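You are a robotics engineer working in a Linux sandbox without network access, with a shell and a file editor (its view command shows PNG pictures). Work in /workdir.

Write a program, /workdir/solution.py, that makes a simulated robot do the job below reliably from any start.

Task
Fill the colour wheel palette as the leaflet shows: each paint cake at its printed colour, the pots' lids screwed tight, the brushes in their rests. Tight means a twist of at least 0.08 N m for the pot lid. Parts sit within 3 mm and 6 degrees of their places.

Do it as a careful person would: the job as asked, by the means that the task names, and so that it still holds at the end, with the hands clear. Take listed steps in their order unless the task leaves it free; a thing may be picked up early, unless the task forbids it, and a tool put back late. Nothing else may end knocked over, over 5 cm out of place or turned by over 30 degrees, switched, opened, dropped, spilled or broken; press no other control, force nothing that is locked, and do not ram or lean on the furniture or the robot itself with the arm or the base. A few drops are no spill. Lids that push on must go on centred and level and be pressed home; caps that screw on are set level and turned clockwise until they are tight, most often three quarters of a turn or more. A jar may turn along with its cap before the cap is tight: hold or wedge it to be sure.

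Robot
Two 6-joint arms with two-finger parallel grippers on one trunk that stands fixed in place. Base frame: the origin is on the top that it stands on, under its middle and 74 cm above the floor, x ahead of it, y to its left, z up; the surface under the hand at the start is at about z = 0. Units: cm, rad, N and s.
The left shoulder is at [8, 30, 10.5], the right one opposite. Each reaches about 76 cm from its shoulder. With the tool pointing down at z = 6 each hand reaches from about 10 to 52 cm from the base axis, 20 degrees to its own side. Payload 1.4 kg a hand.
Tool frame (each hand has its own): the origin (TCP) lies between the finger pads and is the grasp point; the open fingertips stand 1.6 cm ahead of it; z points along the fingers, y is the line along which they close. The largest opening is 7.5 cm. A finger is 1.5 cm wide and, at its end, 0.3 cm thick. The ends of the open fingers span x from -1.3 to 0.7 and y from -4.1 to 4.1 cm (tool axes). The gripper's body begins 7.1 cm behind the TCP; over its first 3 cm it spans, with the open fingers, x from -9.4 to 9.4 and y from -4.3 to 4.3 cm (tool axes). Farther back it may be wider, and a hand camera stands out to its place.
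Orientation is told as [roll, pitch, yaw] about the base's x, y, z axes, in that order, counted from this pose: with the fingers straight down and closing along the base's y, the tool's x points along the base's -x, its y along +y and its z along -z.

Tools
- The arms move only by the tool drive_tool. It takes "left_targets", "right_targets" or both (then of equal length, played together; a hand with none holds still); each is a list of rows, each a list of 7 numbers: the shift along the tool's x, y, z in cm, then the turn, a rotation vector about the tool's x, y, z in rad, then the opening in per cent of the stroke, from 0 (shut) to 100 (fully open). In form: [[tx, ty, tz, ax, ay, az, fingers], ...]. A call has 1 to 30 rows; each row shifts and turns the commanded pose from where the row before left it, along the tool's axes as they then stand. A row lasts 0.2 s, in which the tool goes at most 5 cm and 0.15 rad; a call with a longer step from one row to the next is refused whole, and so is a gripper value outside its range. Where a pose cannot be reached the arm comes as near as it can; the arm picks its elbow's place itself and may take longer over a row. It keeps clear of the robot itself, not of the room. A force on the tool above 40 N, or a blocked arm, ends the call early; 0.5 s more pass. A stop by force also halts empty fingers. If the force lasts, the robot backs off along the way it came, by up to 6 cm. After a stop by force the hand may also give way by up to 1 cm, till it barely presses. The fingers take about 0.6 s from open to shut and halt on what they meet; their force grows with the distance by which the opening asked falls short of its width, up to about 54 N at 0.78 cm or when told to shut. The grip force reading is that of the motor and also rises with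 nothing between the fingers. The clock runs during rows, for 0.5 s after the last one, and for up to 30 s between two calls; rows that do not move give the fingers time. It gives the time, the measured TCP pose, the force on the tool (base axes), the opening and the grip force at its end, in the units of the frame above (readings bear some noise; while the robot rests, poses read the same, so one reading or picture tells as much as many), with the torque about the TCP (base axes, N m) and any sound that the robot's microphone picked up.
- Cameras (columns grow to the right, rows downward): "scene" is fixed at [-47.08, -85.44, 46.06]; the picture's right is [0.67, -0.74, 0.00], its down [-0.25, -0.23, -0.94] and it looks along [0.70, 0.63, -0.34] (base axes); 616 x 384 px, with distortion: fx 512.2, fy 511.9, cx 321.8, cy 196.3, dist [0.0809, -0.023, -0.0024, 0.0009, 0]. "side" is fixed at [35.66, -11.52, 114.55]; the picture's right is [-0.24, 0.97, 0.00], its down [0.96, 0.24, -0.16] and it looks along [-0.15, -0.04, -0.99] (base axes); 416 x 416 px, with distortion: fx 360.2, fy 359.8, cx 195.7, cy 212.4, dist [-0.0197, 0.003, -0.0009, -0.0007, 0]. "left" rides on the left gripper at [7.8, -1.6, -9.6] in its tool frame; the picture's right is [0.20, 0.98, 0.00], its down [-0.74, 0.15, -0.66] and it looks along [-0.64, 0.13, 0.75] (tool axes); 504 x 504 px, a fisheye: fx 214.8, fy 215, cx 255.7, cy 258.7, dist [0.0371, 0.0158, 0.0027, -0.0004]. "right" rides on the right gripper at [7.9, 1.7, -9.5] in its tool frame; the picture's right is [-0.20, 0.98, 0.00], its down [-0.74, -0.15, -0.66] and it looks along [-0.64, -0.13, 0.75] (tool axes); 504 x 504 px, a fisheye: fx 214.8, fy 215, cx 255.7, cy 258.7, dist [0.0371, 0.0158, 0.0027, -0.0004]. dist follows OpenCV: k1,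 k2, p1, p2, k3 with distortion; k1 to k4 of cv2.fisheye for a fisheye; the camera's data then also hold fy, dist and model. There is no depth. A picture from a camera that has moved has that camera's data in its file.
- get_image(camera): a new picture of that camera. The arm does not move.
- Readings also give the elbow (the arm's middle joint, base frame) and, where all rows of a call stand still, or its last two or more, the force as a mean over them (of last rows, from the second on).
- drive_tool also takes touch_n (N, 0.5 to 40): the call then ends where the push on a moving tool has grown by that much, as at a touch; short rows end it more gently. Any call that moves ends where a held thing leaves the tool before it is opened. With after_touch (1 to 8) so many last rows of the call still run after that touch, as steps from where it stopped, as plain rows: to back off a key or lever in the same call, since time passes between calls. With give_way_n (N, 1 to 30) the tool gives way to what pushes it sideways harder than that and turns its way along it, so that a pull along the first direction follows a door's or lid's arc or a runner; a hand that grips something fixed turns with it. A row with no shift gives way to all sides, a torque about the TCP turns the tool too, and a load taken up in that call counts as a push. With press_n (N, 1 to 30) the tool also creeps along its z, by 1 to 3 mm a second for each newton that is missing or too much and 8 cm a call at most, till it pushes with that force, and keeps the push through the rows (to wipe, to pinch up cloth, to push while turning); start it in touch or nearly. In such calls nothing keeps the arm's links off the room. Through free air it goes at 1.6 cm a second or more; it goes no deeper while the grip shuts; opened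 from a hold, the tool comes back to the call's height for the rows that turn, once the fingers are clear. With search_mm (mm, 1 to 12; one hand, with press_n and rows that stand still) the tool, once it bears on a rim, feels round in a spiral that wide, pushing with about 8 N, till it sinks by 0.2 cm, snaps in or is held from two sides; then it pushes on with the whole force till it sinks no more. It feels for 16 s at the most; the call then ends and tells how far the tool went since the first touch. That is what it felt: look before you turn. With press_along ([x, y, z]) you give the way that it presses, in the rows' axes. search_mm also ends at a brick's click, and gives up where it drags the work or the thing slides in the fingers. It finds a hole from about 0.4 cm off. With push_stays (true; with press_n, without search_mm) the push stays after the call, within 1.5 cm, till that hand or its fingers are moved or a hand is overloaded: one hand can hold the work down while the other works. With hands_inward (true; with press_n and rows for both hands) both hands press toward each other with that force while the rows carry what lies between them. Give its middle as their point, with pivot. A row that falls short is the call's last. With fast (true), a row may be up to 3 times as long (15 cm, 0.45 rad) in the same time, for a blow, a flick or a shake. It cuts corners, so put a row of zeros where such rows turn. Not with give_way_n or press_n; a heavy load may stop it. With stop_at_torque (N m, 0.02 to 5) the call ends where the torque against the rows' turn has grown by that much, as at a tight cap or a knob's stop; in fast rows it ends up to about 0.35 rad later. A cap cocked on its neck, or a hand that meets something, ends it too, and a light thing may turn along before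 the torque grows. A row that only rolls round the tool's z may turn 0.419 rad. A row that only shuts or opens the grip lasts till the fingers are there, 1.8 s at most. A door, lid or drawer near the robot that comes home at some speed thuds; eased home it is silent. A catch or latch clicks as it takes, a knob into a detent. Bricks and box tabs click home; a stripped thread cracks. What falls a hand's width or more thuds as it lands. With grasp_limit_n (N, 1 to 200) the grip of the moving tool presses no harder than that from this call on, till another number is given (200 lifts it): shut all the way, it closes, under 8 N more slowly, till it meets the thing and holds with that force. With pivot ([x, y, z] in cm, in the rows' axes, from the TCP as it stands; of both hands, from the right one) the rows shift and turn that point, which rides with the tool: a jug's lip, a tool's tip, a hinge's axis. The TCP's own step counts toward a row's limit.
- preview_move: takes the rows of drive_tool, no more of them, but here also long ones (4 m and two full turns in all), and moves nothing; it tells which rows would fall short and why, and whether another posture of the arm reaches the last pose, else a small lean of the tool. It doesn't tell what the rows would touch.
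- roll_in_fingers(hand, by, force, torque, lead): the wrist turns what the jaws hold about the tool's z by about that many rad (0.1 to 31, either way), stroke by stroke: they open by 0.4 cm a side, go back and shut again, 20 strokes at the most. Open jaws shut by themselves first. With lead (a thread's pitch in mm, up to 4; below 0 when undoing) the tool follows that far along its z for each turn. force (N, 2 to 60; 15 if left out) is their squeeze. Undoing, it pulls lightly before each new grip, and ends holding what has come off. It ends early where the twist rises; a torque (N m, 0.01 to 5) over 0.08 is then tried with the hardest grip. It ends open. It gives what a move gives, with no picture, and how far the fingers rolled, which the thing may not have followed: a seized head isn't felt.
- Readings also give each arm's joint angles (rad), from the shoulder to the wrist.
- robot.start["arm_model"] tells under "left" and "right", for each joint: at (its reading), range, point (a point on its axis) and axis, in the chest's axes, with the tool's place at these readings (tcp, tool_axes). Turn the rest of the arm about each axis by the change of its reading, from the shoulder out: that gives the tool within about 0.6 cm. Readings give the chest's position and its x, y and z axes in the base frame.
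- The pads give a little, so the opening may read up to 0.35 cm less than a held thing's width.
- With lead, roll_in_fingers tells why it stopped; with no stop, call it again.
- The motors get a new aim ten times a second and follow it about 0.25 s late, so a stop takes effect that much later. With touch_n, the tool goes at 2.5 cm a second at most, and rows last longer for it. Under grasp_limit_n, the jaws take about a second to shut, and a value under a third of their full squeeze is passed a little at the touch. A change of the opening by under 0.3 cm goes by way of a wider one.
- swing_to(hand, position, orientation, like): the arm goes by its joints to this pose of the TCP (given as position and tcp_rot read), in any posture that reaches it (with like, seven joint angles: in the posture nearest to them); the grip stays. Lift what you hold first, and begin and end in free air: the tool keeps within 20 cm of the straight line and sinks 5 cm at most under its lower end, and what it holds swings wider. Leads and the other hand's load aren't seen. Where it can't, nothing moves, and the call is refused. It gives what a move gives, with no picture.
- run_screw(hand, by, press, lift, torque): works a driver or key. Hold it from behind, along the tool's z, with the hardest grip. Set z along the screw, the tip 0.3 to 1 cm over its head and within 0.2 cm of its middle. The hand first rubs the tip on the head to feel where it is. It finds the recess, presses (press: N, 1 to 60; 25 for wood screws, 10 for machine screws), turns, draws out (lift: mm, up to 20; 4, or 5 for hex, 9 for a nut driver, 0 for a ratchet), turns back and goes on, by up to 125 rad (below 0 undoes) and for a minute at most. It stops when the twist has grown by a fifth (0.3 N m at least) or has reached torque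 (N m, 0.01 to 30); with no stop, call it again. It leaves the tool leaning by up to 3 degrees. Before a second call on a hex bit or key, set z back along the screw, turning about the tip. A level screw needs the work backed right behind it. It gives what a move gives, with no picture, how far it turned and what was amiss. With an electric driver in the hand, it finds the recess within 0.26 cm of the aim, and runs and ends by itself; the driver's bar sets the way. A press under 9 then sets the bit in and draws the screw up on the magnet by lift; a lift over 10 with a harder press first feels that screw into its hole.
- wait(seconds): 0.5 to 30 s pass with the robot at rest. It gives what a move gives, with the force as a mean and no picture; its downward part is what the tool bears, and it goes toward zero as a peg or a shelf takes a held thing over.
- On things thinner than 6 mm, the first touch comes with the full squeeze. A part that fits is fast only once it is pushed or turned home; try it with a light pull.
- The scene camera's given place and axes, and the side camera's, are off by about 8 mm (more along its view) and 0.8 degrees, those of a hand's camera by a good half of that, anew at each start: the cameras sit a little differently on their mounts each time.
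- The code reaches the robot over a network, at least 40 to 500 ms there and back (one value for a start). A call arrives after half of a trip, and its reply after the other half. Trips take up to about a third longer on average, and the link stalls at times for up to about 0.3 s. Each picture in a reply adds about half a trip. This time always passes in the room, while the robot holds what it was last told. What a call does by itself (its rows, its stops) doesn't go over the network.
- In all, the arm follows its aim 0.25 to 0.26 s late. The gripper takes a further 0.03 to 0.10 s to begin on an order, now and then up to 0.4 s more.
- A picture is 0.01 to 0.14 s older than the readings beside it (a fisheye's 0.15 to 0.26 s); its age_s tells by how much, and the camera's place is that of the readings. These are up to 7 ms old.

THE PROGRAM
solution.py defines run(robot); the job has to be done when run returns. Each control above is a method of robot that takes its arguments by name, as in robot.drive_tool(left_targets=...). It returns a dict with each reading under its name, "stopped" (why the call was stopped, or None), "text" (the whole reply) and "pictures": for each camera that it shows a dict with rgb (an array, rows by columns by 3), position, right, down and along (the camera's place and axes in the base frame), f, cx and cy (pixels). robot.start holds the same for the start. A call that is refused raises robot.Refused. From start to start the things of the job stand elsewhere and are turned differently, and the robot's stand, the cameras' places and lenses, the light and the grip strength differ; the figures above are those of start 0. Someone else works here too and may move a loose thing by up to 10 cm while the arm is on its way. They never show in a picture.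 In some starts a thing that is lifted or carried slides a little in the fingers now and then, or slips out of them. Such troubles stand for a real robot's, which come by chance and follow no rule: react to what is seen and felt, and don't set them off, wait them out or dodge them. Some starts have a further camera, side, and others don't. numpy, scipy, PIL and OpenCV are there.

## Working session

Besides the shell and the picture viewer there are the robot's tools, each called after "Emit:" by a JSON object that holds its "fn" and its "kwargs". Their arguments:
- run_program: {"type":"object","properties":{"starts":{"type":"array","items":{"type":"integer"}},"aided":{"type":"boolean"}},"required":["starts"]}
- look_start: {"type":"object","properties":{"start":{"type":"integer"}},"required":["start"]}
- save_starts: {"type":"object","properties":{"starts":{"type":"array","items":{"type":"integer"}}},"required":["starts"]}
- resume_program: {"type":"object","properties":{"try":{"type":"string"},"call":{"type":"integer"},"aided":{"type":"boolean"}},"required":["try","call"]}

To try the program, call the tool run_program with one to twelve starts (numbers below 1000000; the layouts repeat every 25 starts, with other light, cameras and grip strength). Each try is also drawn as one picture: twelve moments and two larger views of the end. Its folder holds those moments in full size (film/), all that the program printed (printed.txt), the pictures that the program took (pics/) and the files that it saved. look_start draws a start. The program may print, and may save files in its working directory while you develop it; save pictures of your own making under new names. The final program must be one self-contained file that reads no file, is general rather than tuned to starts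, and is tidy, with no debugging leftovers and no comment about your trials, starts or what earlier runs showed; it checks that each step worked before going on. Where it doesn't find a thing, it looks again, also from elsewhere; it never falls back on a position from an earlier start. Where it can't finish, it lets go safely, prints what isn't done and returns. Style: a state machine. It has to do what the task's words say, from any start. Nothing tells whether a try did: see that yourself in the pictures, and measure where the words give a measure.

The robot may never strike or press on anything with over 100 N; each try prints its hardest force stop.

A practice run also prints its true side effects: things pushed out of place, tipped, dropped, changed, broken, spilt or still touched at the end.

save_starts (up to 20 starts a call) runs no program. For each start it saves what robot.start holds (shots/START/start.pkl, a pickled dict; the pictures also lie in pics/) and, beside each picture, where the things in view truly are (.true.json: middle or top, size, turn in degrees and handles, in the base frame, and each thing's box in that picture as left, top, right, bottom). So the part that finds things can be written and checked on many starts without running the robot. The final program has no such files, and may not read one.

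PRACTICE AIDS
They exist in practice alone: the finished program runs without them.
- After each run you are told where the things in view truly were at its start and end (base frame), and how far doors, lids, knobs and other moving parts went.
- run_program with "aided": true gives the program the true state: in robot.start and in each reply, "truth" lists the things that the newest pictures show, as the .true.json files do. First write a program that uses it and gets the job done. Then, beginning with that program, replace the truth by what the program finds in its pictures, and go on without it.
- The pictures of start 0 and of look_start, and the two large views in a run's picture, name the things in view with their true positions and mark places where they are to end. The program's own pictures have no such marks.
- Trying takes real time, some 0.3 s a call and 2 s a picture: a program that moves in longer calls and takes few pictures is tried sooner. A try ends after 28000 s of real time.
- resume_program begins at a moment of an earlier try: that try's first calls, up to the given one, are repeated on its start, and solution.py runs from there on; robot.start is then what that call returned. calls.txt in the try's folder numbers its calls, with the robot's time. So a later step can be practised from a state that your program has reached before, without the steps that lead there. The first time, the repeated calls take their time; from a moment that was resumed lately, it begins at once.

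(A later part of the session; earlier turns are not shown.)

View /workdir/runs/021_start302/film.png

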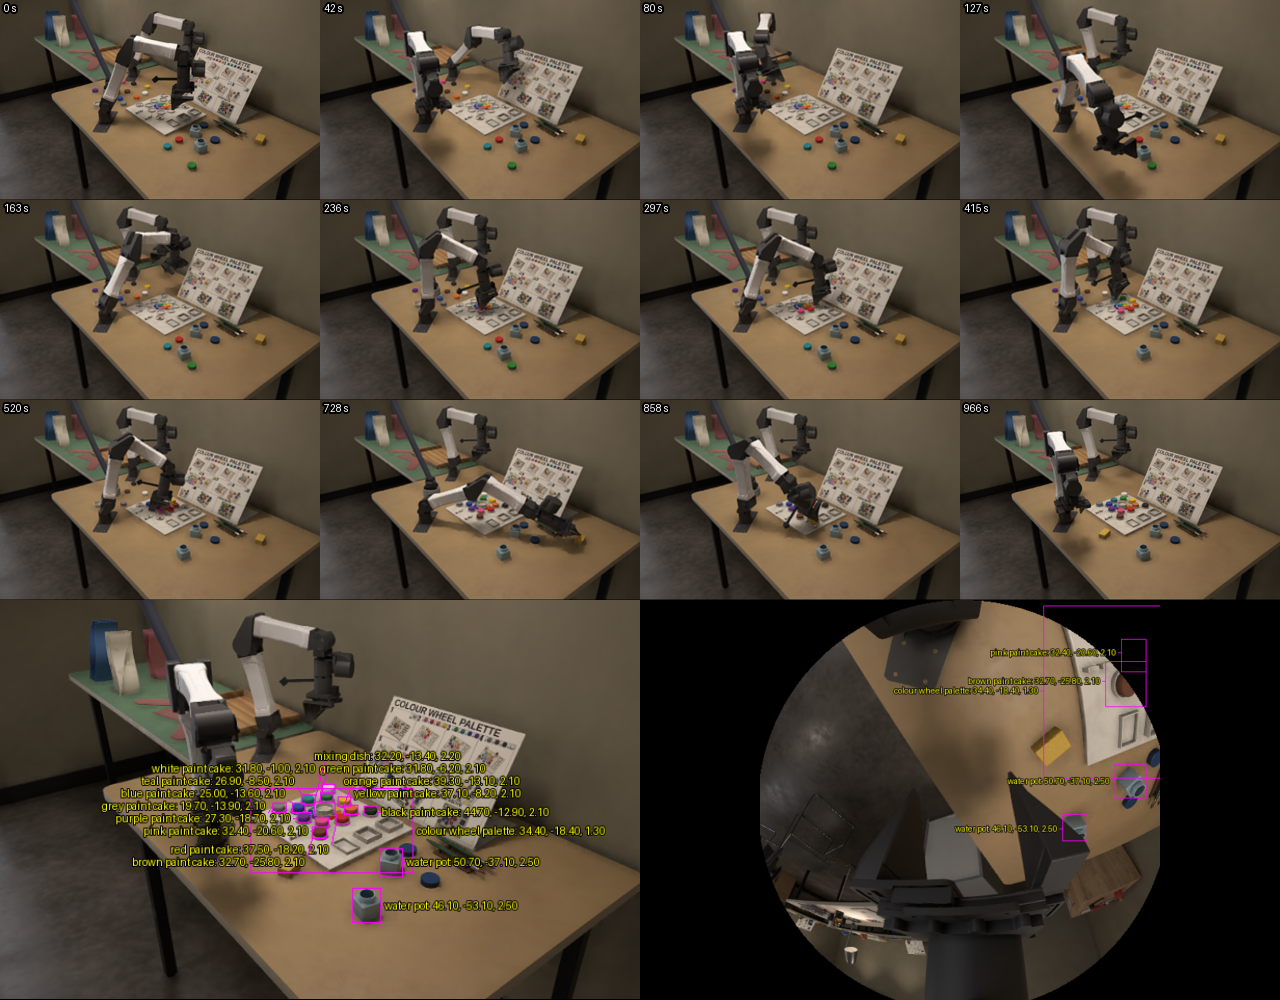

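```bash
cd /workdir && wc -l src/*.py && cat build.sh && cat src/m_job.py
```

```text
   101 src/a_head.py
   162 src/b_shapes.py
   173 src/c_models.py
   209 src/d_vision.py
   142 src/e_kinematics.py
   173 src/f_paths.py
   217 src/g_arm.py
   103 src/h_finding.py
   240 src/i_parts.py
   150 src/i_z_fallen.py
    91 src/j_scene.py
   215 src/k_plans.py
   736 src/m_job.py
  2712 total
#!/bin/sh
cd /workdir; cat src/[a-z]_*.py > solution.py
[ "$1" = dev ] && cat dev/hooks.py >> solution.py
python -c "import ast;ast.parse(open('/workdir/solution.py').read())"; wc -l solution.py


# ------------------------------------------------------------------ the job

GRIP_FORCE, LID_FORCE = 38.0, 28.0
TIGHT_TWIST, THREAD_TURN, THREAD_DEPTH = 0.25, 3 * math.pi, 0.45
FEELERS, BRUSH_PLAY, SURE_MERIT = (0.0, 0.15, -0.15, 0.3, -0.3), 0.22, 0.44
DRAG_DEPTH, AWKWARD, MOST_DRAGS = 1.2, 14.0, 12
MOST_SETBACKS, MOST_TROUBLES, MOST_STEPS, MOST_LOOKS = 14, 60, 1000, 24


class Job:
    """A state machine: each state does one step, checks it and gives the next state."""

    def __init__(self, robot):
        self.robot = robot
        self.arms = {side: Arm(robot, side) for side in SIDES}
        self.outlooks = {side: outlooks(side) for side in SIDES}
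        self.scene = Scene()
        self.arm = self.arms["right"]
        self.views, self.sightings, self.moves, self.witnesses = [], [], [], []
        self.part = self.spot = self.move = self.posture = self.taken = None
        self.palette = self.points = self.unseen = self.missed = self.stage = None
        self.looks = self.troubles = self.steps = self.misses = self.mishaps = self.inspections = 0
        self.palette_lost = False

    def run(self):
        state = self.find_palette
        while state is not None and self.troubles < MOST_TROUBLES + 10:
            self.steps += 1
            try:
                state = state()
            except (Setback, self.robot.Refused, ValueError, LookupError) as trouble:
                print("%s: %s" % (self.part.name if self.part else "looking round", trouble))
                self.troubles += 1 if self.part else 6
                self.mishaps += 1
                if self.part:
                    self.part.setbacks += 1
                state = self.recover
        if self.arm.kind is not None:
            self.let_go()
        undone = [part.name for part in self.scene.parts if not part.seated]
        print("not done: " + ", ".join(undone) if undone else "the palette is filled")

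    def worn_out(self):
        return self.troubles >= MOST_TROUBLES or self.steps >= MOST_STEPS

    # -- helpers

    def other(self, arm):
        return next(other for other in self.arms.values() if other is not arm)

    def obstacles(self, arm, without=None, more=()):
        """What the arm has to keep clear of; an arm that is not at work is taken as parked."""
        other = self.other(arm)
        joints = other.joints if arm is self.arm else self.parking(other)
        return Solids(self.scene.furniture() + KEEP_OUTS + self.scene.things(without)
                      + other.body().solids(joints) + list(more))

    def parking(self, arm):
        outward = -SIDES[arm.side]
        postures = np.array([solve_joints(pose(about(2, swing) @ (17.0, 0, 14.0), about(2, swing) @ TOOL_DOWN))
                             for swing in outward * np.array([1.0, 0.7, 0.4, 0.1, -0.2, -0.5])])
        gaps = arm.body().clearance(postures, Solids(self.scene.furniture()[len(FIXTURES):]))
        return postures[np.argmax(np.minimum(gaps, 1.5))]

    def use(self, arm):
        """Put an arm to work, with the other one parked."""
        if arm is not self.arm:
            self.go(self.parking(self.arm))
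            self.arm = arm

    def go(self, joints):
        self.posture = joints
        self.arm.travel(joints, self.obstacles(self.arm))

    def look_from(self, arm, joints):
        self.use(arm)
        if arm.kind is None:
            arm.open_to(FULL_OPENING)
        self.go(joints)
        return arm.look()

    def clear_outlooks(self, arm):
        joints = self.outlooks[arm.side]
        gaps = Body(arm.linkage, FULL_OPENING).clearance(joints, self.obstacles(arm, more=[LOW_THINGS]))
        return joints[(gaps > 1.8) & (arm.linkage.dislike(joints) < 0.5)]

    def look_at(self, points, before=()):
        """Take a sharp picture of some points, from another side than the pictures before; the palette may show too."""
        choices = []
        for arm in self.arms.values() if self.arm.kind is None else [self.arm]:
            joints = self.clear_outlooks(arm)
            marks = carry(self.scene.palette, PALETTE.lines[::30, 0])
            sharp, marked = [np.interp(sharpness(arm.linkage, joints, some), (0.06, limit), (1.0, 0.0)).mean(1)
                             for some, limit in ((points, 0.18), (marks, 0.3))]
            rays = unit((arm.linkage.tool(joints) @ arm.linkage.mount)[:, :3, 3] - points.mean(0))
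            apart = np.min([np.ones(len(rays))] + [norm(rays - unit(eye - points.mean(0))) for eye in before], 0)
            gains = sharp * apart * (0.3 + np.minimum(marked, 0.4)) / (6 + abs(joints - arm.joints).max(1))
            choices.append((gains.max() * (1.0 if arm is self.arm else 0.5), arm, joints[gains.argmax()]))
        return self.look_from(*max(choices, key=lambda choice: choice[0])[1:])

    def look_over(self, points, wanted):
        """Take the picture that shows most of what is wanted of some points; also gives how well each shows."""
        choices = []
        for arm in self.arms.values():
            joints = self.clear_outlooks(arm)
            seen = np.interp(sharpness(arm.linkage, joints, points), (0.1, 0.15, 0.18), (1.0, 0.7, 0.0))
            gains = seen @ wanted / (3 + abs(joints - arm.joints).max(1)) * (1.0 if arm is self.arm else 0.4)
            choices.append((gains.max(), arm, joints[gains.argmax()], seen[gains.argmax()]))
        _, arm, joints, seen = max(choices, key=lambda choice: choice[0])
        return self.look_from(arm, joints), seen

    def arm_solids(self):
        other = self.other(self.arm)
        return other.body().solids(other.joints) + self.arm.body().solids(self.arm.joints)[:len(Body.UPPER)]

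    def observe(self, view, settled=None):
        """Note the loose parts in a picture, and which bits of the table it shows well."""
        self.scene.observe(view, self.arm_solids(), settled)
        hiding = Solids(self.scene.furniture() + self.arm_solids())
        around = self.points[:, None] + outline(3.0, 3.0, 3.0, 2.5)[0] + 2 * UP
        shown = view.shows(around, 0.4).all(1) & ~hiding.hide(view.eye, self.points)
        self.unseen[shown] *= np.interp(grain(view.eye, self.points[shown]), (0.1, 0.15, 0.2), (0.06, 0.15, 1.0))

    def see_palette(self, view, load=()):
        """The palette's pose as this very picture shows it, or None."""
        def blockers(place):
            return Solids(self.scene.seated(palette=place) + FIXTURES + list(load))

        fit = follow_palette(view, self.scene.palette, blockers(self.scene.palette))
        if fit is None:
            return None
        if norm(between(self.scene.palette, fit.place)[:3]) > 0.5:
            fit = fit_shape(view, PALETTE, fit.place, PALETTE_SLACK, blockers(fit.place), 3.0)
        self.scene.palette = level(fit.place, 0.0)
        return fit.place

    def witness(self, view, load=()):
        """Keep a picture of the palette, seen in the palette's own frame."""
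        place = self.see_palette(view, load)
        if place is not None:
            self.witnesses.append(view.moved(inv(place)))
        return place

    # -- states: getting to know the table

    def find_palette(self):
        self.stage = self.find_palette
        for radius, pitch in ((24.0, 0.2), (19.0, 0.05), (25.0, 0.45)):
            for swing in (0.5, 0.15, 0.85, -0.3):
                tool = pose(about(2, swing) @ (radius, 0, 15.0), about(2, swing) @ about(1, -pitch) @ TOOL_DOWN)
                self.views.append(self.look_from(self.arm, solve_joints(tool)))
                fit = search_palette(self.views[-1])
                if fit is not None:
                    self.scene.palette = level(fit.place, 0.0)
                    return self.calibrate
        raise Setback("the palette is nowhere to be seen")

    def calibrate(self):
        """Learn one arm's errors from pictures of the palette in several postures."""
        self.stage = self.calibrate
        arm = self.arms["left" if self.arms["right"].calibrated else "right"]
        joints = self.clear_outlooks(arm)
        points = carry(self.scene.palette, PALETTE.lines[::12, 0])
        seen = (sharpness(arm.linkage, joints, points) < 0.2).mean(1)
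        joints = joints[np.argsort(-seen)[:min(150, max(30, (seen > 0.6).sum()))]]
        linkages, tried, good = {side: arm.linkage for side, arm in self.arms.items()}, [], []
        while len(good) < 5:
            if len(tried) > 14:
                raise Setback("the %s camera does not make out the palette" % arm.side)
            apart = norm((joints[:, None] - np.array(tried or [arm.joints])) * (1, 1, 1, 1, 1, 0.4)).min(1)
            tried.append(joints[np.argmax(apart * bool(tried) - 0.25 * abs(joints - arm.joints).max(1))])
            self.views.append(self.look_from(arm, tried[-1]))
            fit = follow_palette(self.views[-1], self.scene.palette)
            if fit is not None:
                good.append(self.views[-1])
                self.sightings.append(Sighting(self.views[-1], fit.place))
                _, self.scene.palette = calibrate(linkages, self.sightings, self.scene.palette, self.moves)
        for view in good:
            view.aim(arm.linkage)
        arm.linkage.lens = find_lens(good, arm.linkage.lens)
        arm.calibrated = True
        _, self.scene.palette = explain(linkages, self.sightings, self.scene.palette, self.moves)
        for view in self.views:
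            view.aim(linkages[view.side])
        return self.find_leaflet if arm.side == "right" else self.take_stock

    def find_leaflet(self):
        """Find the leaflet, which the arms must not touch."""
        self.stage = self.find_leaflet
        for farthest in (4.0, 14.0, 14.0, 14.0):
            self.scene.leaflet = search_leaflet(self.views, self.scene.palette, farthest)
            if self.scene.leaflet is not None:
                break
            joints = self.clear_outlooks(self.arm)
            points = carry(behind_palette(self.scene.palette) @ flat(0, 5.0), LEAFLET.lines[::6, 0]) * (1, 1, 0.3)
            seen = (sharpness(self.arm.linkage, joints, points) < 0.35).mean(1)
            fresh = np.min([norm(joints - view.joints) for view in self.views], 0) > 0.5
            self.views.append(self.look_from(self.arm, joints[np.argmax(seen * fresh)]))
        return self.calibrate

    def take_stock(self):
        self.stage = self.choose_part
        self.points, self.missed = self.scene.table_points(), self.scene.palette[:3, 3]
        self.unseen = np.exp(-(norm(self.points - self.scene.palette[:3, 3]) / 45.0) ** 2)
        self.unseen[carry(inv(self.scene.wall()), self.points)[:, 1] < -80] *= 0.02
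        for view in self.views:
            self.observe(view)
        return self.choose_part

    def search(self):
        """Take one more look at the table, where least has been seen of it."""
        self.looks += 1
        view, seen = self.look_over(self.points, self.unseen)
        self.unseen *= 1 - 0.6 * seen
        self.observe(view)
        return self.choose_part

    def miss_near(self, point):
        """Something is not where it was: the table round there has to be looked over again."""
        self.unseen = np.maximum(self.unseen, 3 * np.exp(-(norm(self.points - point) / 13.0) ** 2))
        self.looks, self.missed = min(self.looks, 12), point

    def forget_spot(self):
        """Have the present part looked for anew."""
        self.scene.spots = [spot for spot in self.scene.spots if spot is not self.spot]
        if self.spot.fallen:
            self.part.lost = self.spot.middle
        else:
            self.miss_near(self.spot.middle)

    # -- states: finding a part that fell

    def hunt(self, view):
        """Make a picture ready for the search; all other parts are taken as known."""
        scene, kind, place = self.scene, self.part.kind, self.witness(view)
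        things = scene.seated() + [item for spot in scene.whereabouts().values() for item in spot.solids()]
        stand = [] if scene.stand is None else BRUSH_STAND.solids_at(scene.stand)
        view = view if place is None else view.moved(scene.palette @ inv(place))
        return Hunt(view, kind, kind.colours[self.part.name], Solids(PALETTE.solids_at(scene.palette) + stand + things),
                    Solids(scene.surroundings() + things + self.arm_solids()))

    def seek(self):
        """Look outward from where a part was last known; what may be it is looked at from other sides too."""
        part, suspects, self.witnesses = self.part, [], []
        points = np.r_[self.points, spread_round(self.scene.palette, x=(16, 4), y=(12, 4))[:, :3, 3] + 2 * UP]
        wanted = np.exp(-(norm(points - part.lost) / 9) ** 2) + 0.05 * np.exp(-(norm(points - part.lost) / 30) ** 2)
        for _ in range(8):
            view, seen = self.look_over(points, wanted)
            wanted *= 1 - 0.8 * seen
            for suspect in self.hunt(view).suspects(part.lost)[:2]:
                middle = carry(suspect.place, part.kind.middle)
                known = [other for other in suspects if norm(carry(other.place, part.kind.middle) - middle) < 2.5]
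                if suspect.score > max([0.3] + [other.score + 0.25 for other in known]):
                    suspects.append(self.confirm(suspect, view))
                    if suspect.score > 0.6:
                        return self.take_note(suspect.place)
        best = max(suspects, key=lambda suspect: suspect.score, default=None)
        if best is not None and best.score > 0.35:
            return self.take_note(best.place)
        self.miss_near(part.lost)
        part.lost, part.turned, part.setbacks = None, 0.0, part.setbacks + 3
        raise Setback("it is nowhere to be found")

    def confirm(self, suspect, view):
        eyes, kind = [view.eye], self.part.kind
        while len(eyes) < 3 and suspect.score > 0.3:
            hunt = self.hunt(self.look_at(carry(suspect.place, kind.hull[::5]), eyes))
            eyes.append(hunt.view.eye)
            if hunt.table is not None:
                suspect.add(hunt, carry(suspect.place, kind.middle))
        if self.at_home(suspect.place) and kind is not LID:
            fit, askew, _ = self.examine(self.part)
            if askew is None and fit.merit < SURE_MERIT:
                suspect.score *= 0.6
        return suspect

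    def at_home(self, place):
        off = (place - self.scene.palette @ self.part.seat)[:2, 3]
        return norm(off) < 1.0 and (self.part.kind is BRUSH or tilt_of(place) < 0.3)

    def take_note(self, place):
< truncated lines 303-452 >
...   move.final = costs.min() < np.inf and hopeful and not self.spot.astray
        if move.final:
            move.grip, move.turn = inv(arm.hold), arm.kind.turns[costs.argmin()]
            return self.carry
        places = free_places(self.scene, self.spot, [arm.tool[:3, 3], arm.linkage.base[:3, 3]], 16)
        if arm.kind is BRUSH and not self.spot.fallen and self.mishaps < 5:
            places = [self.spot.place]
        for hand in (hand, Hand(arm, arm.kind, hand.solids)) * (self.mishaps < 7):
            costs = np.array([hand.put_costs(place) + 0.1 * k for k, place in enumerate(places)])
            if np.isfinite(costs).any():
                k, grip, way = np.unravel_index(costs.argmin(), costs.shape)
                move.goal, move.grip = places[k] @ arm.kind.turns[way], hand.grips[grip]
                return self.carry
        place = arm.tool @ arm.hold
        move.goal = shifted(place, -self.scene.fall(carry(place, arm.kind.hull)) * UP)
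        return self.set_down

    def see_load(self, view):
        """See how the part sits in the fingers; tells whether it is made out there."""
        fit, swung = fit_held(view, self.arm.kind, self.taken, self.move.way)
        if fit.share > 0.45:
            self.arm.hold = inv(view.tool) @ fit.place
            if swung or norm(between(self.taken, self.arm.hold)[:3]) > 0.6:
                self.taken = self.arm.hold
        return fit.share > 0.45

    def align(self):
        """Bring the part just over its place, by pictures that show both.

        After a miss it feels for the place along the line of sight, which a picture tells worst.
        """
        arm, kind = self.arm, self.arm.kind
        for attempt in range(8):
            view = arm.look()
            if not self.see_load(view):
                self.mishaps += 1
                raise Setback("it is not to be made out between the fingers")
            place = view.tool @ arm.hold
            self.palette = self.see_palette(view, kind.shape.solids_at(place))
            if self.palette is None:
                self.palette_lost = True
                raise Setback("the palette is not to be made out")
            if (abs(between(inv(self.move.grip), arm.hold)) > (0.9, 0.9, 0.55, 0.2, 0.2, 0.2)).any():
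                return self.rethink
            aside = unit((view.eye - place[:3, 3]) * (1, 1, 0)) * FEELERS[self.misses]
            gap = 0.45 if kind is LID else 0.3
            over = shifted(self.palette @ self.part.seat @ self.move.turn, (kind.rim + gap) * UP + aside)
            joints = arm.linkage.joints(over @ inv(arm.hold))
            if arm.linkage.room(joints) < 0.02:
                raise Setback("its place is out of reach")
            over = shifted(over, -self.sinking(joints, gap + 0.03)[1] * (1, 1, 0))
            off = between(over, place)
            if norm(off[:2]) > 2.0:
                return self.rethink
            miss = norm(off[:2]) + (0.0 if kind.round else 1.5 * abs(off[5]))
            ease = 0.01 * attempt + 0.06 * max(attempt - 5, 0)
            if miss < 0.085 + ease and abs(off[2]) < 0.24 + ease / 2 and norm(off[3:5]) < 0.05 + 0.4 * ease:
                return self.insert
            if abs(off[2]) > 0.4 or norm(off[3:]) > 0.06:
                arm.creep([joints])
            arm.settle(over, arm.hold, 0.06, kind.twist)
        raise Setback("it does not come to rest over its place")

    def sinking(self, joints, depth):
        """Joints for lowering the held part by the shoulder alone, and the shift that the part makes."""
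        linkage, shoulder = self.arm.linkage, np.eye(6)[1]
        rate = ((linkage.tool(joints + 0.01 * shoulder) - linkage.tool(joints)) @ self.arm.hold)[:3, 3] / 0.01
        return joints - shoulder * depth / rate[2], -rate * depth / rate[2]

    def insert(self):
        """Let the part down into its place, and feel whether it went in."""
        arm, kind = self.arm, self.arm.kind
        seat = self.palette @ self.part.seat

        def height():
            return (inv(seat) @ arm.tool @ arm.hold)[2, 3]

        for depth in (0.6, 0.9):
            arm.creep([self.sinking(arm.joints, height() - kind.rim + depth)[0]], 0.4, False)
            if height() < kind.rim - (0.22 if kind is LID else 0.4):
                break
        else:
            self.misses += 1
            if self.misses == len(FEELERS):
                raise Setback("it does not go into its place")
            arm.rise(1.0)
            return self.align
        if kind is LID:
            return self.screw
        if height() > 0.3:
            arm.creep(arm.line(arm.joints, (seat - arm.tool @ arm.hold)[:3, 3] - 0.05 * UP), 0.4, False)
        return self.centre if kind is BRUSH else self.release

    def centre(self):
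        """Slide a brush along its rests till it lies midway on them."""
        arm = self.arm
        for attempt in range(6):
            view = arm.look()
            held = self.see_load(view)
            palette = self.see_palette(view, BRUSH.shape.solids_at(view.tool @ arm.hold))
            if palette is None or not held:
                break
            seat = palette @ self.part.seat @ self.move.turn
            off = between(seat, view.tool @ arm.hold)[0]
            if abs(off) < 0.08 + 0.02 * attempt or abs(off) > 1.5:
                break
            arm.settle(shifted(seat, 0.2 * UP), arm.hold, 0.06, 1.0, 2)
        return self.release

    def let_go(self):
        arm = self.arm
        kind, arm.kind = arm.kind, None
        arm.spread(arm.opening + PUT_ROOM + 0.15)
        arm.rise(hover_for_pick(kind))

    def release(self):
        self.let_go()
        self.part.seated, self.witnesses = True, []
        return self.check

    def set_down(self):
        """Put the part on a free place of the table."""
        arm, kind, goal = self.arm, self.arm.kind, self.move.goal
        self.see_load(arm.look())
        above = arm.linkage.joints(shifted(goal @ inv(arm.hold), 0.8 * UP))
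        if arm.linkage.room(above) < 0 or self.mishaps > 4:
            above = arm.joints
        lowest = carry(np.array([arm.linkage.tool(above) @ arm.hold, goal]), kind.hull)[..., 2].min(1)
        if self.mishaps < 9:
            arm.creep([above] + arm.line(above, (lowest[1] - lowest[0] - 0.15) * UP), 0.6, False)
        place = arm.tool @ arm.hold
        if kind is BRUSH or tilt_of(place) < 0.6 and lowest[1] < 0.5:
            self.spot.place = flat(*place[:2, 3], goal[2, 3] * (kind is BRUSH), yaw_of(goal))
            self.spot.fallen = abs(self.spot.place[2, 3] - kind.usual) > 0.3
            self.scene.spots.append(self.spot)
        else:
            self.part.lost, self.part.setbacks = place[:3, 3], self.part.setbacks + 1
        self.let_go()
        return self.inspect if self.mishaps > 2 or self.misses == len(FEELERS) else self.choose_part

    def examine(self, part):
        """Fit a part in its place to the pictures of the palette; in doubt, also as it would lie askew."""
        seat = part.seat[:3, 3] + part.kind.height * UP
        views = [view for view in self.witnesses if view.shows(seat) and grain(view.eye, seat) < 0.16]
        blockers = Solids(self.scene.seated(part, np.eye(4)) + PALETTE.solids * (part.kind is not BRUSH))
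        if not views:
            return Fit(part.seat), None, 0
        fit = fit_seated(views, part.kind, part.seat, blockers)
        if part.kind is BRUSH and fit.share > 0.5 and norm(between(part.seat, fit.place)[[0, 5]]) > BRUSH_PLAY:
            return Fit(part.seat), Fit(level(fit.place, REST_HEIGHT)) if len(views) > 1 else None, len(views)
        if fit.merit > 0.53 or len(views) < 2:
            return fit, None, len(views)
        askew = fit_askew(views, part.kind, part.seat, blockers)
        off = between(part.seat, askew.place)
        apart = norm(off[3:5]) > 0.1 or norm(off[:3]) > 0.45
        return fit, askew if apart and askew.merit > max(fit.merit + 0.1, 0.4) else None, len(views)

    def unseat(self, part, askew):
        """Note that a part does not sit in its place; one that has caught on the rim is to be taken up again."""
        part.seated = False
        if askew is None:
            part.lost = carry(self.scene.palette, part.seat[:3, 3])
        else:
            self.scene.spots.append(Spot(part.kind, self.scene.palette @ askew.place,
                                         np.array(part.kind.colours[part.name]), 0.05, True))

    def check(self):
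        """See that the part sits in its place; in doubt, look from other sides too."""
        part, eyes = self.part, []
        for _ in range(4):
            seat = self.scene.palette @ part.seat
            view = self.look_at(carry(seat, part.kind.hull[::5]), eyes) if eyes else self.arm.look()
            eyes.append(view.eye)
            self.witness(view, part.kind.shape.solids_at(seat))
            fit, askew, count = self.examine(part)
            if fit.merit > 0.53 or count >= 2 and (askew is not None or fit.share > 0.55):
                break
        if askew is not None or count >= 2 and fit.share < 0.4:
            self.unseat(part, askew)
            raise Setback("it does not sit in its place")
        for lid in self.scene.parts:
            if lid.under is part:
                lid.seat[:2, 3] = (part.seat + fit.place)[:2, 3] / 2
        for arm in self.arms.values():
            arm.linkage.shunned = []
        return self.choose_part

    def screw(self):
        """Turn the lid clockwise till it takes a firm twist at the end of its thread."""
        part = self.part
        self.arm.shut(LID_FORCE)
        self.turn_lid(-1, 2.2 * THREAD_TURN)
        tight = self.arm.twist >= TIGHT_TWIST
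        if tight and part.turned > 0.5 * THREAD_TURN:
            return self.release
        if tight:
            self.turn_lid(1, part.turned + 1.0)
        part.turned = 0.0
        raise Setback("it jams on the thread" if tight else "it does not take the thread")

    def turn_lid(self, way, most, step=0.1):
        """Turn the lid, stroke by stroke, till it is tight or has gone so far."""
        arm, part, before = self.arm, self.part, self.part.turned
        lid = flat(*(self.palette @ self.part.seat)[:3, 3], yaw_of(arm.tool @ arm.hold))

        def lid_at(steps, above):
            height = max(THREAD_DEPTH * (1 - part.turned / THREAD_TURN), 0.0) + above
            return lid @ pose(height * UP, about(2, way * step * steps))

        def postures(steps, above=-0.2):
            return arm.linkage.joints(lid_at(steps, above) @ inv(arm.hold))

        def roll_to(goal, pace, above=-0.2):
            for _ in range(4):
                here = way * wrapped(yaw_of(arm.tool @ arm.hold) - yaw_of(lid)) / step
                path = postures(np.linspace(here, goal, math.ceil(abs(goal - here) / 2) + 2)[1:], above)
                try:
                    return arm.drive(arm.rows_through(list(path[np.isfinite(path).all(1)]), pace))
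                except Setback:
                    continue

        def take_anew(steps):
            for _ in range(3):
                arm.spread(LID.width + 2.0)
                arm.hold = arm.hold @ flat(0, 0, (inv(arm.hold) @ Arm.TIPS)[2, 3] - LID.tips - 0.05)
                roll_to(steps, 2.5, 0.5)
                roll_to(steps, 1.2, -0.1)
                arm.settle(lid_at(steps, -0.1), arm.hold, 0.35)
                arm.shut(LID_FORCE)
                if arm.holds():
                    return
            raise Setback("it has come off the pot")

        around, raised = postures(np.arange(-25, 26)), postures(np.arange(-25, 26), 0.5)
        gaps = Body(arm.linkage, LID.width + 2.0).clearance(np.nan_to_num(around), self.obstacles(arm))
        free = (arm.linkage.room(around) > 0.08) & (arm.linkage.room(raised) > 0.03) & (gaps > min(0.3, gaps[25] - 0.1))
        first, last = -np.r_[free[24::-1], False].argmin(), np.r_[free[26:], False].argmin()
        if last - first < 4:
            raise Setback("the hand has no room to turn it")
        at = 0
        while abs(part.turned - before) < most:
            if at == last:
                take_anew(first)
                at = first
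            stride = min(6, last - at)
            at, part.turned, twist = at + stride, part.turned - way * stride * step, arm.twist
            roll_to(at, 1.2)
            if way < 0 and (arm.twist >= 1.6 * TIGHT_TWIST or min(twist, arm.twist) >= TIGHT_TWIST):
                break

    def recover(self):
        """Back off from a trouble, and see what is left in the fingers."""
        arm = self.arm
        if self.posture is not None and np.isfinite(self.posture).all():
            arm.linkage.shunned.append(self.posture)
        self.posture = None
        arm.rise(1.0 if arm.holds() else 2.0)
        if arm.kind is not None and not arm.holds():
            arm.kind, self.part.lost = None, arm.tool[:3, 3] * (1, 1, 0)
        if self.palette_lost:
            return self.regain_palette
        if arm.holds():
            return self.rethink
        return self.finish if self.worn_out() else self.stage

    def regain_palette(self):
        """Look for the palette from farther off."""
        self.palette_lost, eyes = False, []
        for _ in range(4):
            view = self.look_at(carry(self.scene.palette @ flat(*WHEEL), outline(9.0, 9.0, 9.0, 4.0)[0]), eyes)
            eyes.append(view.eye)
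            if self.see_palette(view) is not None:
                break
        return self.stage if self.arm.kind is None else self.rethink

    def inspect(self):
        """Look over the whole palette once more, each part from two sides."""
        arm, parts, self.witnesses = self.arm, [part for part in self.scene.parts if part.seated], []
        if not parts:
            return self.choose_part
        tops = carry(self.scene.palette, [part.seat[:3, 3] + part.kind.height * UP for part in parts])
        wanted, joints = np.ones(len(parts)), self.clear_outlooks(arm)
        seen = np.interp(sharpness(arm.linkage, joints, tops), (0.08, 0.15), (1.0, 0.0))
        for _ in range(4):
            best = np.argmax(seen @ wanted - 0.3 * abs(joints - arm.joints).max(1))
            wanted *= 1 - 0.6 * seen[best]
            self.witness(self.look_from(arm, joints[best]))
            seen[norm((joints - joints[best]) * JOINT_WEIGHTS) < 16] = 0.0
        for part in parts:
            if part.kind is not LID and not any(lid.seated and lid.under is part for lid in parts):
                fit, askew, count = self.examine(part)
                if askew is not None or count >= 2 and fit.share < min(0.35, fit.count / 20):
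                    print("%s: it is no longer in its place" % part.name)
                    self.unseat(part, askew)
        return self.finish if all(part.seated for part in parts) else self.choose_part

    def finish(self):
        self.part, self.stage = None, self.finish
        self.go(self.parking(self.arm))
        return None


def run(robot):
    Job(robot).run()
```

```bash
cd /workdir && sed -n 296,456p src/m_job.py
```

```text
            spot.place, spot.fallen = level(place, kind.floor), kind is BRUSH
        scene.spots.append(spot)
        if home and part.turned:
            self.spot, spot.place = spot, seat
            self.move.source = seat @ self.move.turn
            return self.reach
        part.turned = 0.0
        return self.choose_part

    # -- states: one part after another

    def choose_part(self):
        self.part = None
        if self.worn_out():
            return self.finish
        due = [part for part in self.scene.parts if not part.seated and part.setbacks < MOST_SETBACKS]
        due.sort(key=lambda part: part.setbacks > MOST_SETBACKS / 2)
        found = self.scene.whereabouts()
        missing = [part for part in due if part not in found]
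        due = [part for part in due if part in found and (part.under is None or part.under.seated)]
        if missing and not due and self.looks >= MOST_LOOKS and missing[0].lost is None:
            missing[0].lost = self.missed
        self.part = next((part for part in missing if part.lost is not None), None)
        if self.part is not None:
            return self.seek
        if missing and self.looks < MOST_LOOKS:
            return self.search
        if not due:
            self.inspections += 1
            return self.inspect if self.inspections < 4 else self.finish
        self.part = due[0]
        twins = [found[part] for part in found if part.name == self.part.name]
        plans = []
        for spot in [spot for spot in twins if spot.fallen] or twins:
            hands = [Hand(arm, spot.kind, self.obstacles(arm, spot)) for arm in self.arms.values()]
            move = plan_move(self.scene, hands, self.part, spot, self.arm)
            awkward = move.cost == np.inf if spot.astray else move.cost > AWKWARD - 1.5 * spot.fumbles
            if awkward and spot.kind is not BRUSH and self.part.drags < MOST_DRAGS:
                drag = plan_drag(self.scene, hands, spot)
                move = drag if drag and drag.cost < move.cost + 1.5 * spot.fumbles else move
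            plans.append((move, spot))
        self.move, self.spot = min(plans, key=lambda plan: plan[0].cost + 20 * isinstance(plan[0], Drag))
        if self.move.cost == np.inf:
            self.part.setbacks += 3
            self.forget_spot()
            raise Setback("no hand can take it to its place")
        return self.reach

    def reach(self):
        """Hover over the part and see exactly where it lies."""
        arm, move, spot = self.move.arm, self.move, self.spot
        self.use(arm)
        arm.open_to(move.opening)
        self.go(arm.linkage.joints(shifted(move.source @ move.grip, hover_for_pick(spot.kind) * UP)))
        view, was = arm.look(), spot.middle
        others = Solids(self.scene.things(spot, stand=spot.kind is not BRUSH))
        if spot.astray:
            starts = spread_round(move.source, x=(1.2, 0.2), y=(1.2, 0.2), z=(0.6, 0.3))
            fit = fit_fallen(view, spot.kind, starts, others)
        else:
            fit = refit(view, spot.kind, move.source, others)
        colour = colour_of(view, spot.kind, fit.place, Solids(self.scene.furniture()))
        settled = fit.share > 0.62 and (colour is None or likeness(colour, spot.kind.colours[self.part.name]) > 0.2)
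        self.observe(view, spot if settled else None)
        if not settled and not spot.fallen and spot in self.scene.spots and norm(spot.middle - was) > 0.8:
            return self.choose_part
        if spot not in self.scene.spots or fit.share < 0.5:
            self.forget_spot()
            raise Setback("it is no longer where it was seen")
        found = self.scene.whereabouts()
        if all(found[part] is not spot for part in found if part.name == self.part.name):
            return self.choose_part
        spot.place = fit.place if spot.astray else level(fit.place, spot.place[2, 3])
        spot.coarse = min(spot.coarse, grain(view.eye, spot.middle))
        if norm(between(move.source, fit.place) * (1, 1, 0, 2, 2, 5)) > 1.5:
            return self.choose_part
        move.source = fit.place
        return self.drag if isinstance(move, Drag) else self.grasp

    def drag(self):
        """Press on the part and draw it along the table; the next look tells how far it has followed."""
        arm, move = self.arm, self.move
        self.part.drags += 1 if self.spot.kind is SPONGE else 2
        over = pose(carry(move.source, move.grip[:3, 3]) + UP, move.tool[:3, :3])
        above = arm.linkage.joints(over)
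        if arm.linkage.room(above) < 0:
            raise Setback("it is out of reach")
        arm.creep([above])
        arm.settle(over @ Arm.TIPS, Arm.TIPS, 0.25)
        down = arm.line(arm.joints, -(1.0 + DRAG_DEPTH) * UP)
        arm.creep(down, 0.6, False)
        arm.creep(down[-1:] + arm.line(down[-1], move.stroke), 0.7, False)
        arm.rise(3.0)
        self.spot.place, self.spot.fumbles = shifted(self.spot.place, move.shift), 0
        return self.choose_part

    def grasp(self):
        arm, move, kind = self.arm, self.move, self.spot.kind
        tool = move.source @ move.grip
        above = arm.linkage.joints(shifted(tool, (hover_for_pick(kind) - 0.6) * UP))
        path = [above] + arm.line(above, (0.6 - hover_for_pick(kind)) * UP)
        self.spot.fumbles += 1
        if arm.linkage.room(above) < 0 or not arm.can_follow(path):
            raise Setback("it is out of reach")
        arm.creep(path)
        arm.settle(tool @ Arm.TIPS, Arm.TIPS, 0.15)
        arm.shut(GRIP_FORCE)
        arm.kind, arm.width, arm.hold = kind, move.width, inv(move.grip)
        arm.hold[[0, 2], 3] = (inv(arm.tool) @ move.source)[[0, 2], 3]
        if not arm.holds():
            arm.kind = None
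            arm.spread(move.opening)
            raise Setback("the fingers did not get hold of it")
        self.taken, self.misses, self.mishaps, self.spot.fumbles = arm.hold, 0, 0, 0
        self.scene.spots.remove(self.spot)
        if self.part.turned:
            self.palette = shifted(self.scene.palette, (move.source - self.scene.palette @ self.part.seat)[:3, 3] * (1, 1, 0))
            return self.screw
        self.scene.cleared.append(self.spot.middle)
        arm.rise(hover_for_pick(kind) - 0.6)
        return self.carry

    def carry(self):
        arm, move = self.arm, self.move
        if arm.holds():
            tool = self.scene.palette @ self.part.seat @ move.turn @ inv(arm.hold) if move.final else move.goal @ move.grip
            self.go(arm.linkage.joints(shifted(tool, hover_for_put(arm.kind) * UP)))
        if not arm.holds():
            raise Setback("it slipped out of the fingers")
        return self.align if move.final else self.set_down

    def rethink(self):
        """Choose anew how to put the part, as it now sits in the fingers; or put it aside for a better grip."""
        arm, move, part = self.arm, self.move, self.part
        hand = Hand(arm, arm.kind, self.obstacles(arm)).holding(move)
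        costs = hand.seat_costs(self.scene.palette, part)[0]
        hopeful = self.mishaps < 3 and self.misses < len(FEELERS) and not self.worn_out()
        move.final = costs.min() < np.inf and hopeful and not self.spot.astray
        if move.final:
            move.grip, move.turn = inv(arm.hold), arm.kind.turns[costs.argmin()]
            return self.carry
        places = free_places(self.scene, self.spot, [arm.tool[:3, 3], arm.linkage.base[:3, 3]], 16)
        if arm.kind is BRUSH and not self.spot.fallen and self.mishaps < 5:
            places = [self.spot.place]
        for hand in (hand, Hand(arm, arm.kind, hand.solids)) * (self.mishaps < 7):
            costs = np.array([hand.put_costs(place) + 0.1 * k for k, place in enumerate(places)])
            if np.isfinite(costs).any():
                k, grip, way = np.unravel_index(costs.argmin(), costs.shape)
                move.goal, move.grip = places[k] @ arm.kind.turns[way], hand.grips[grip]
                return self.carry
        place = arm.tool @ arm.hold
        move.goal = shifted(place, -self.scene.fall(carry(place, arm.kind.hull)) * UP)
        return self.set_down

    def see_load(self, view):
        """See how the part sits in the fingers; tells whether it is made out there."""
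        fit, swung = fit_held(view, self.arm.kind, self.taken, self.move.way)
        if fit.share > 0.45:
            self.arm.hold = inv(view.tool) @ fit.place
            if swung or norm(between(self.taken, self.arm.hold)[:3]) > 0.6:
                self.taken = self.arm.hold
```

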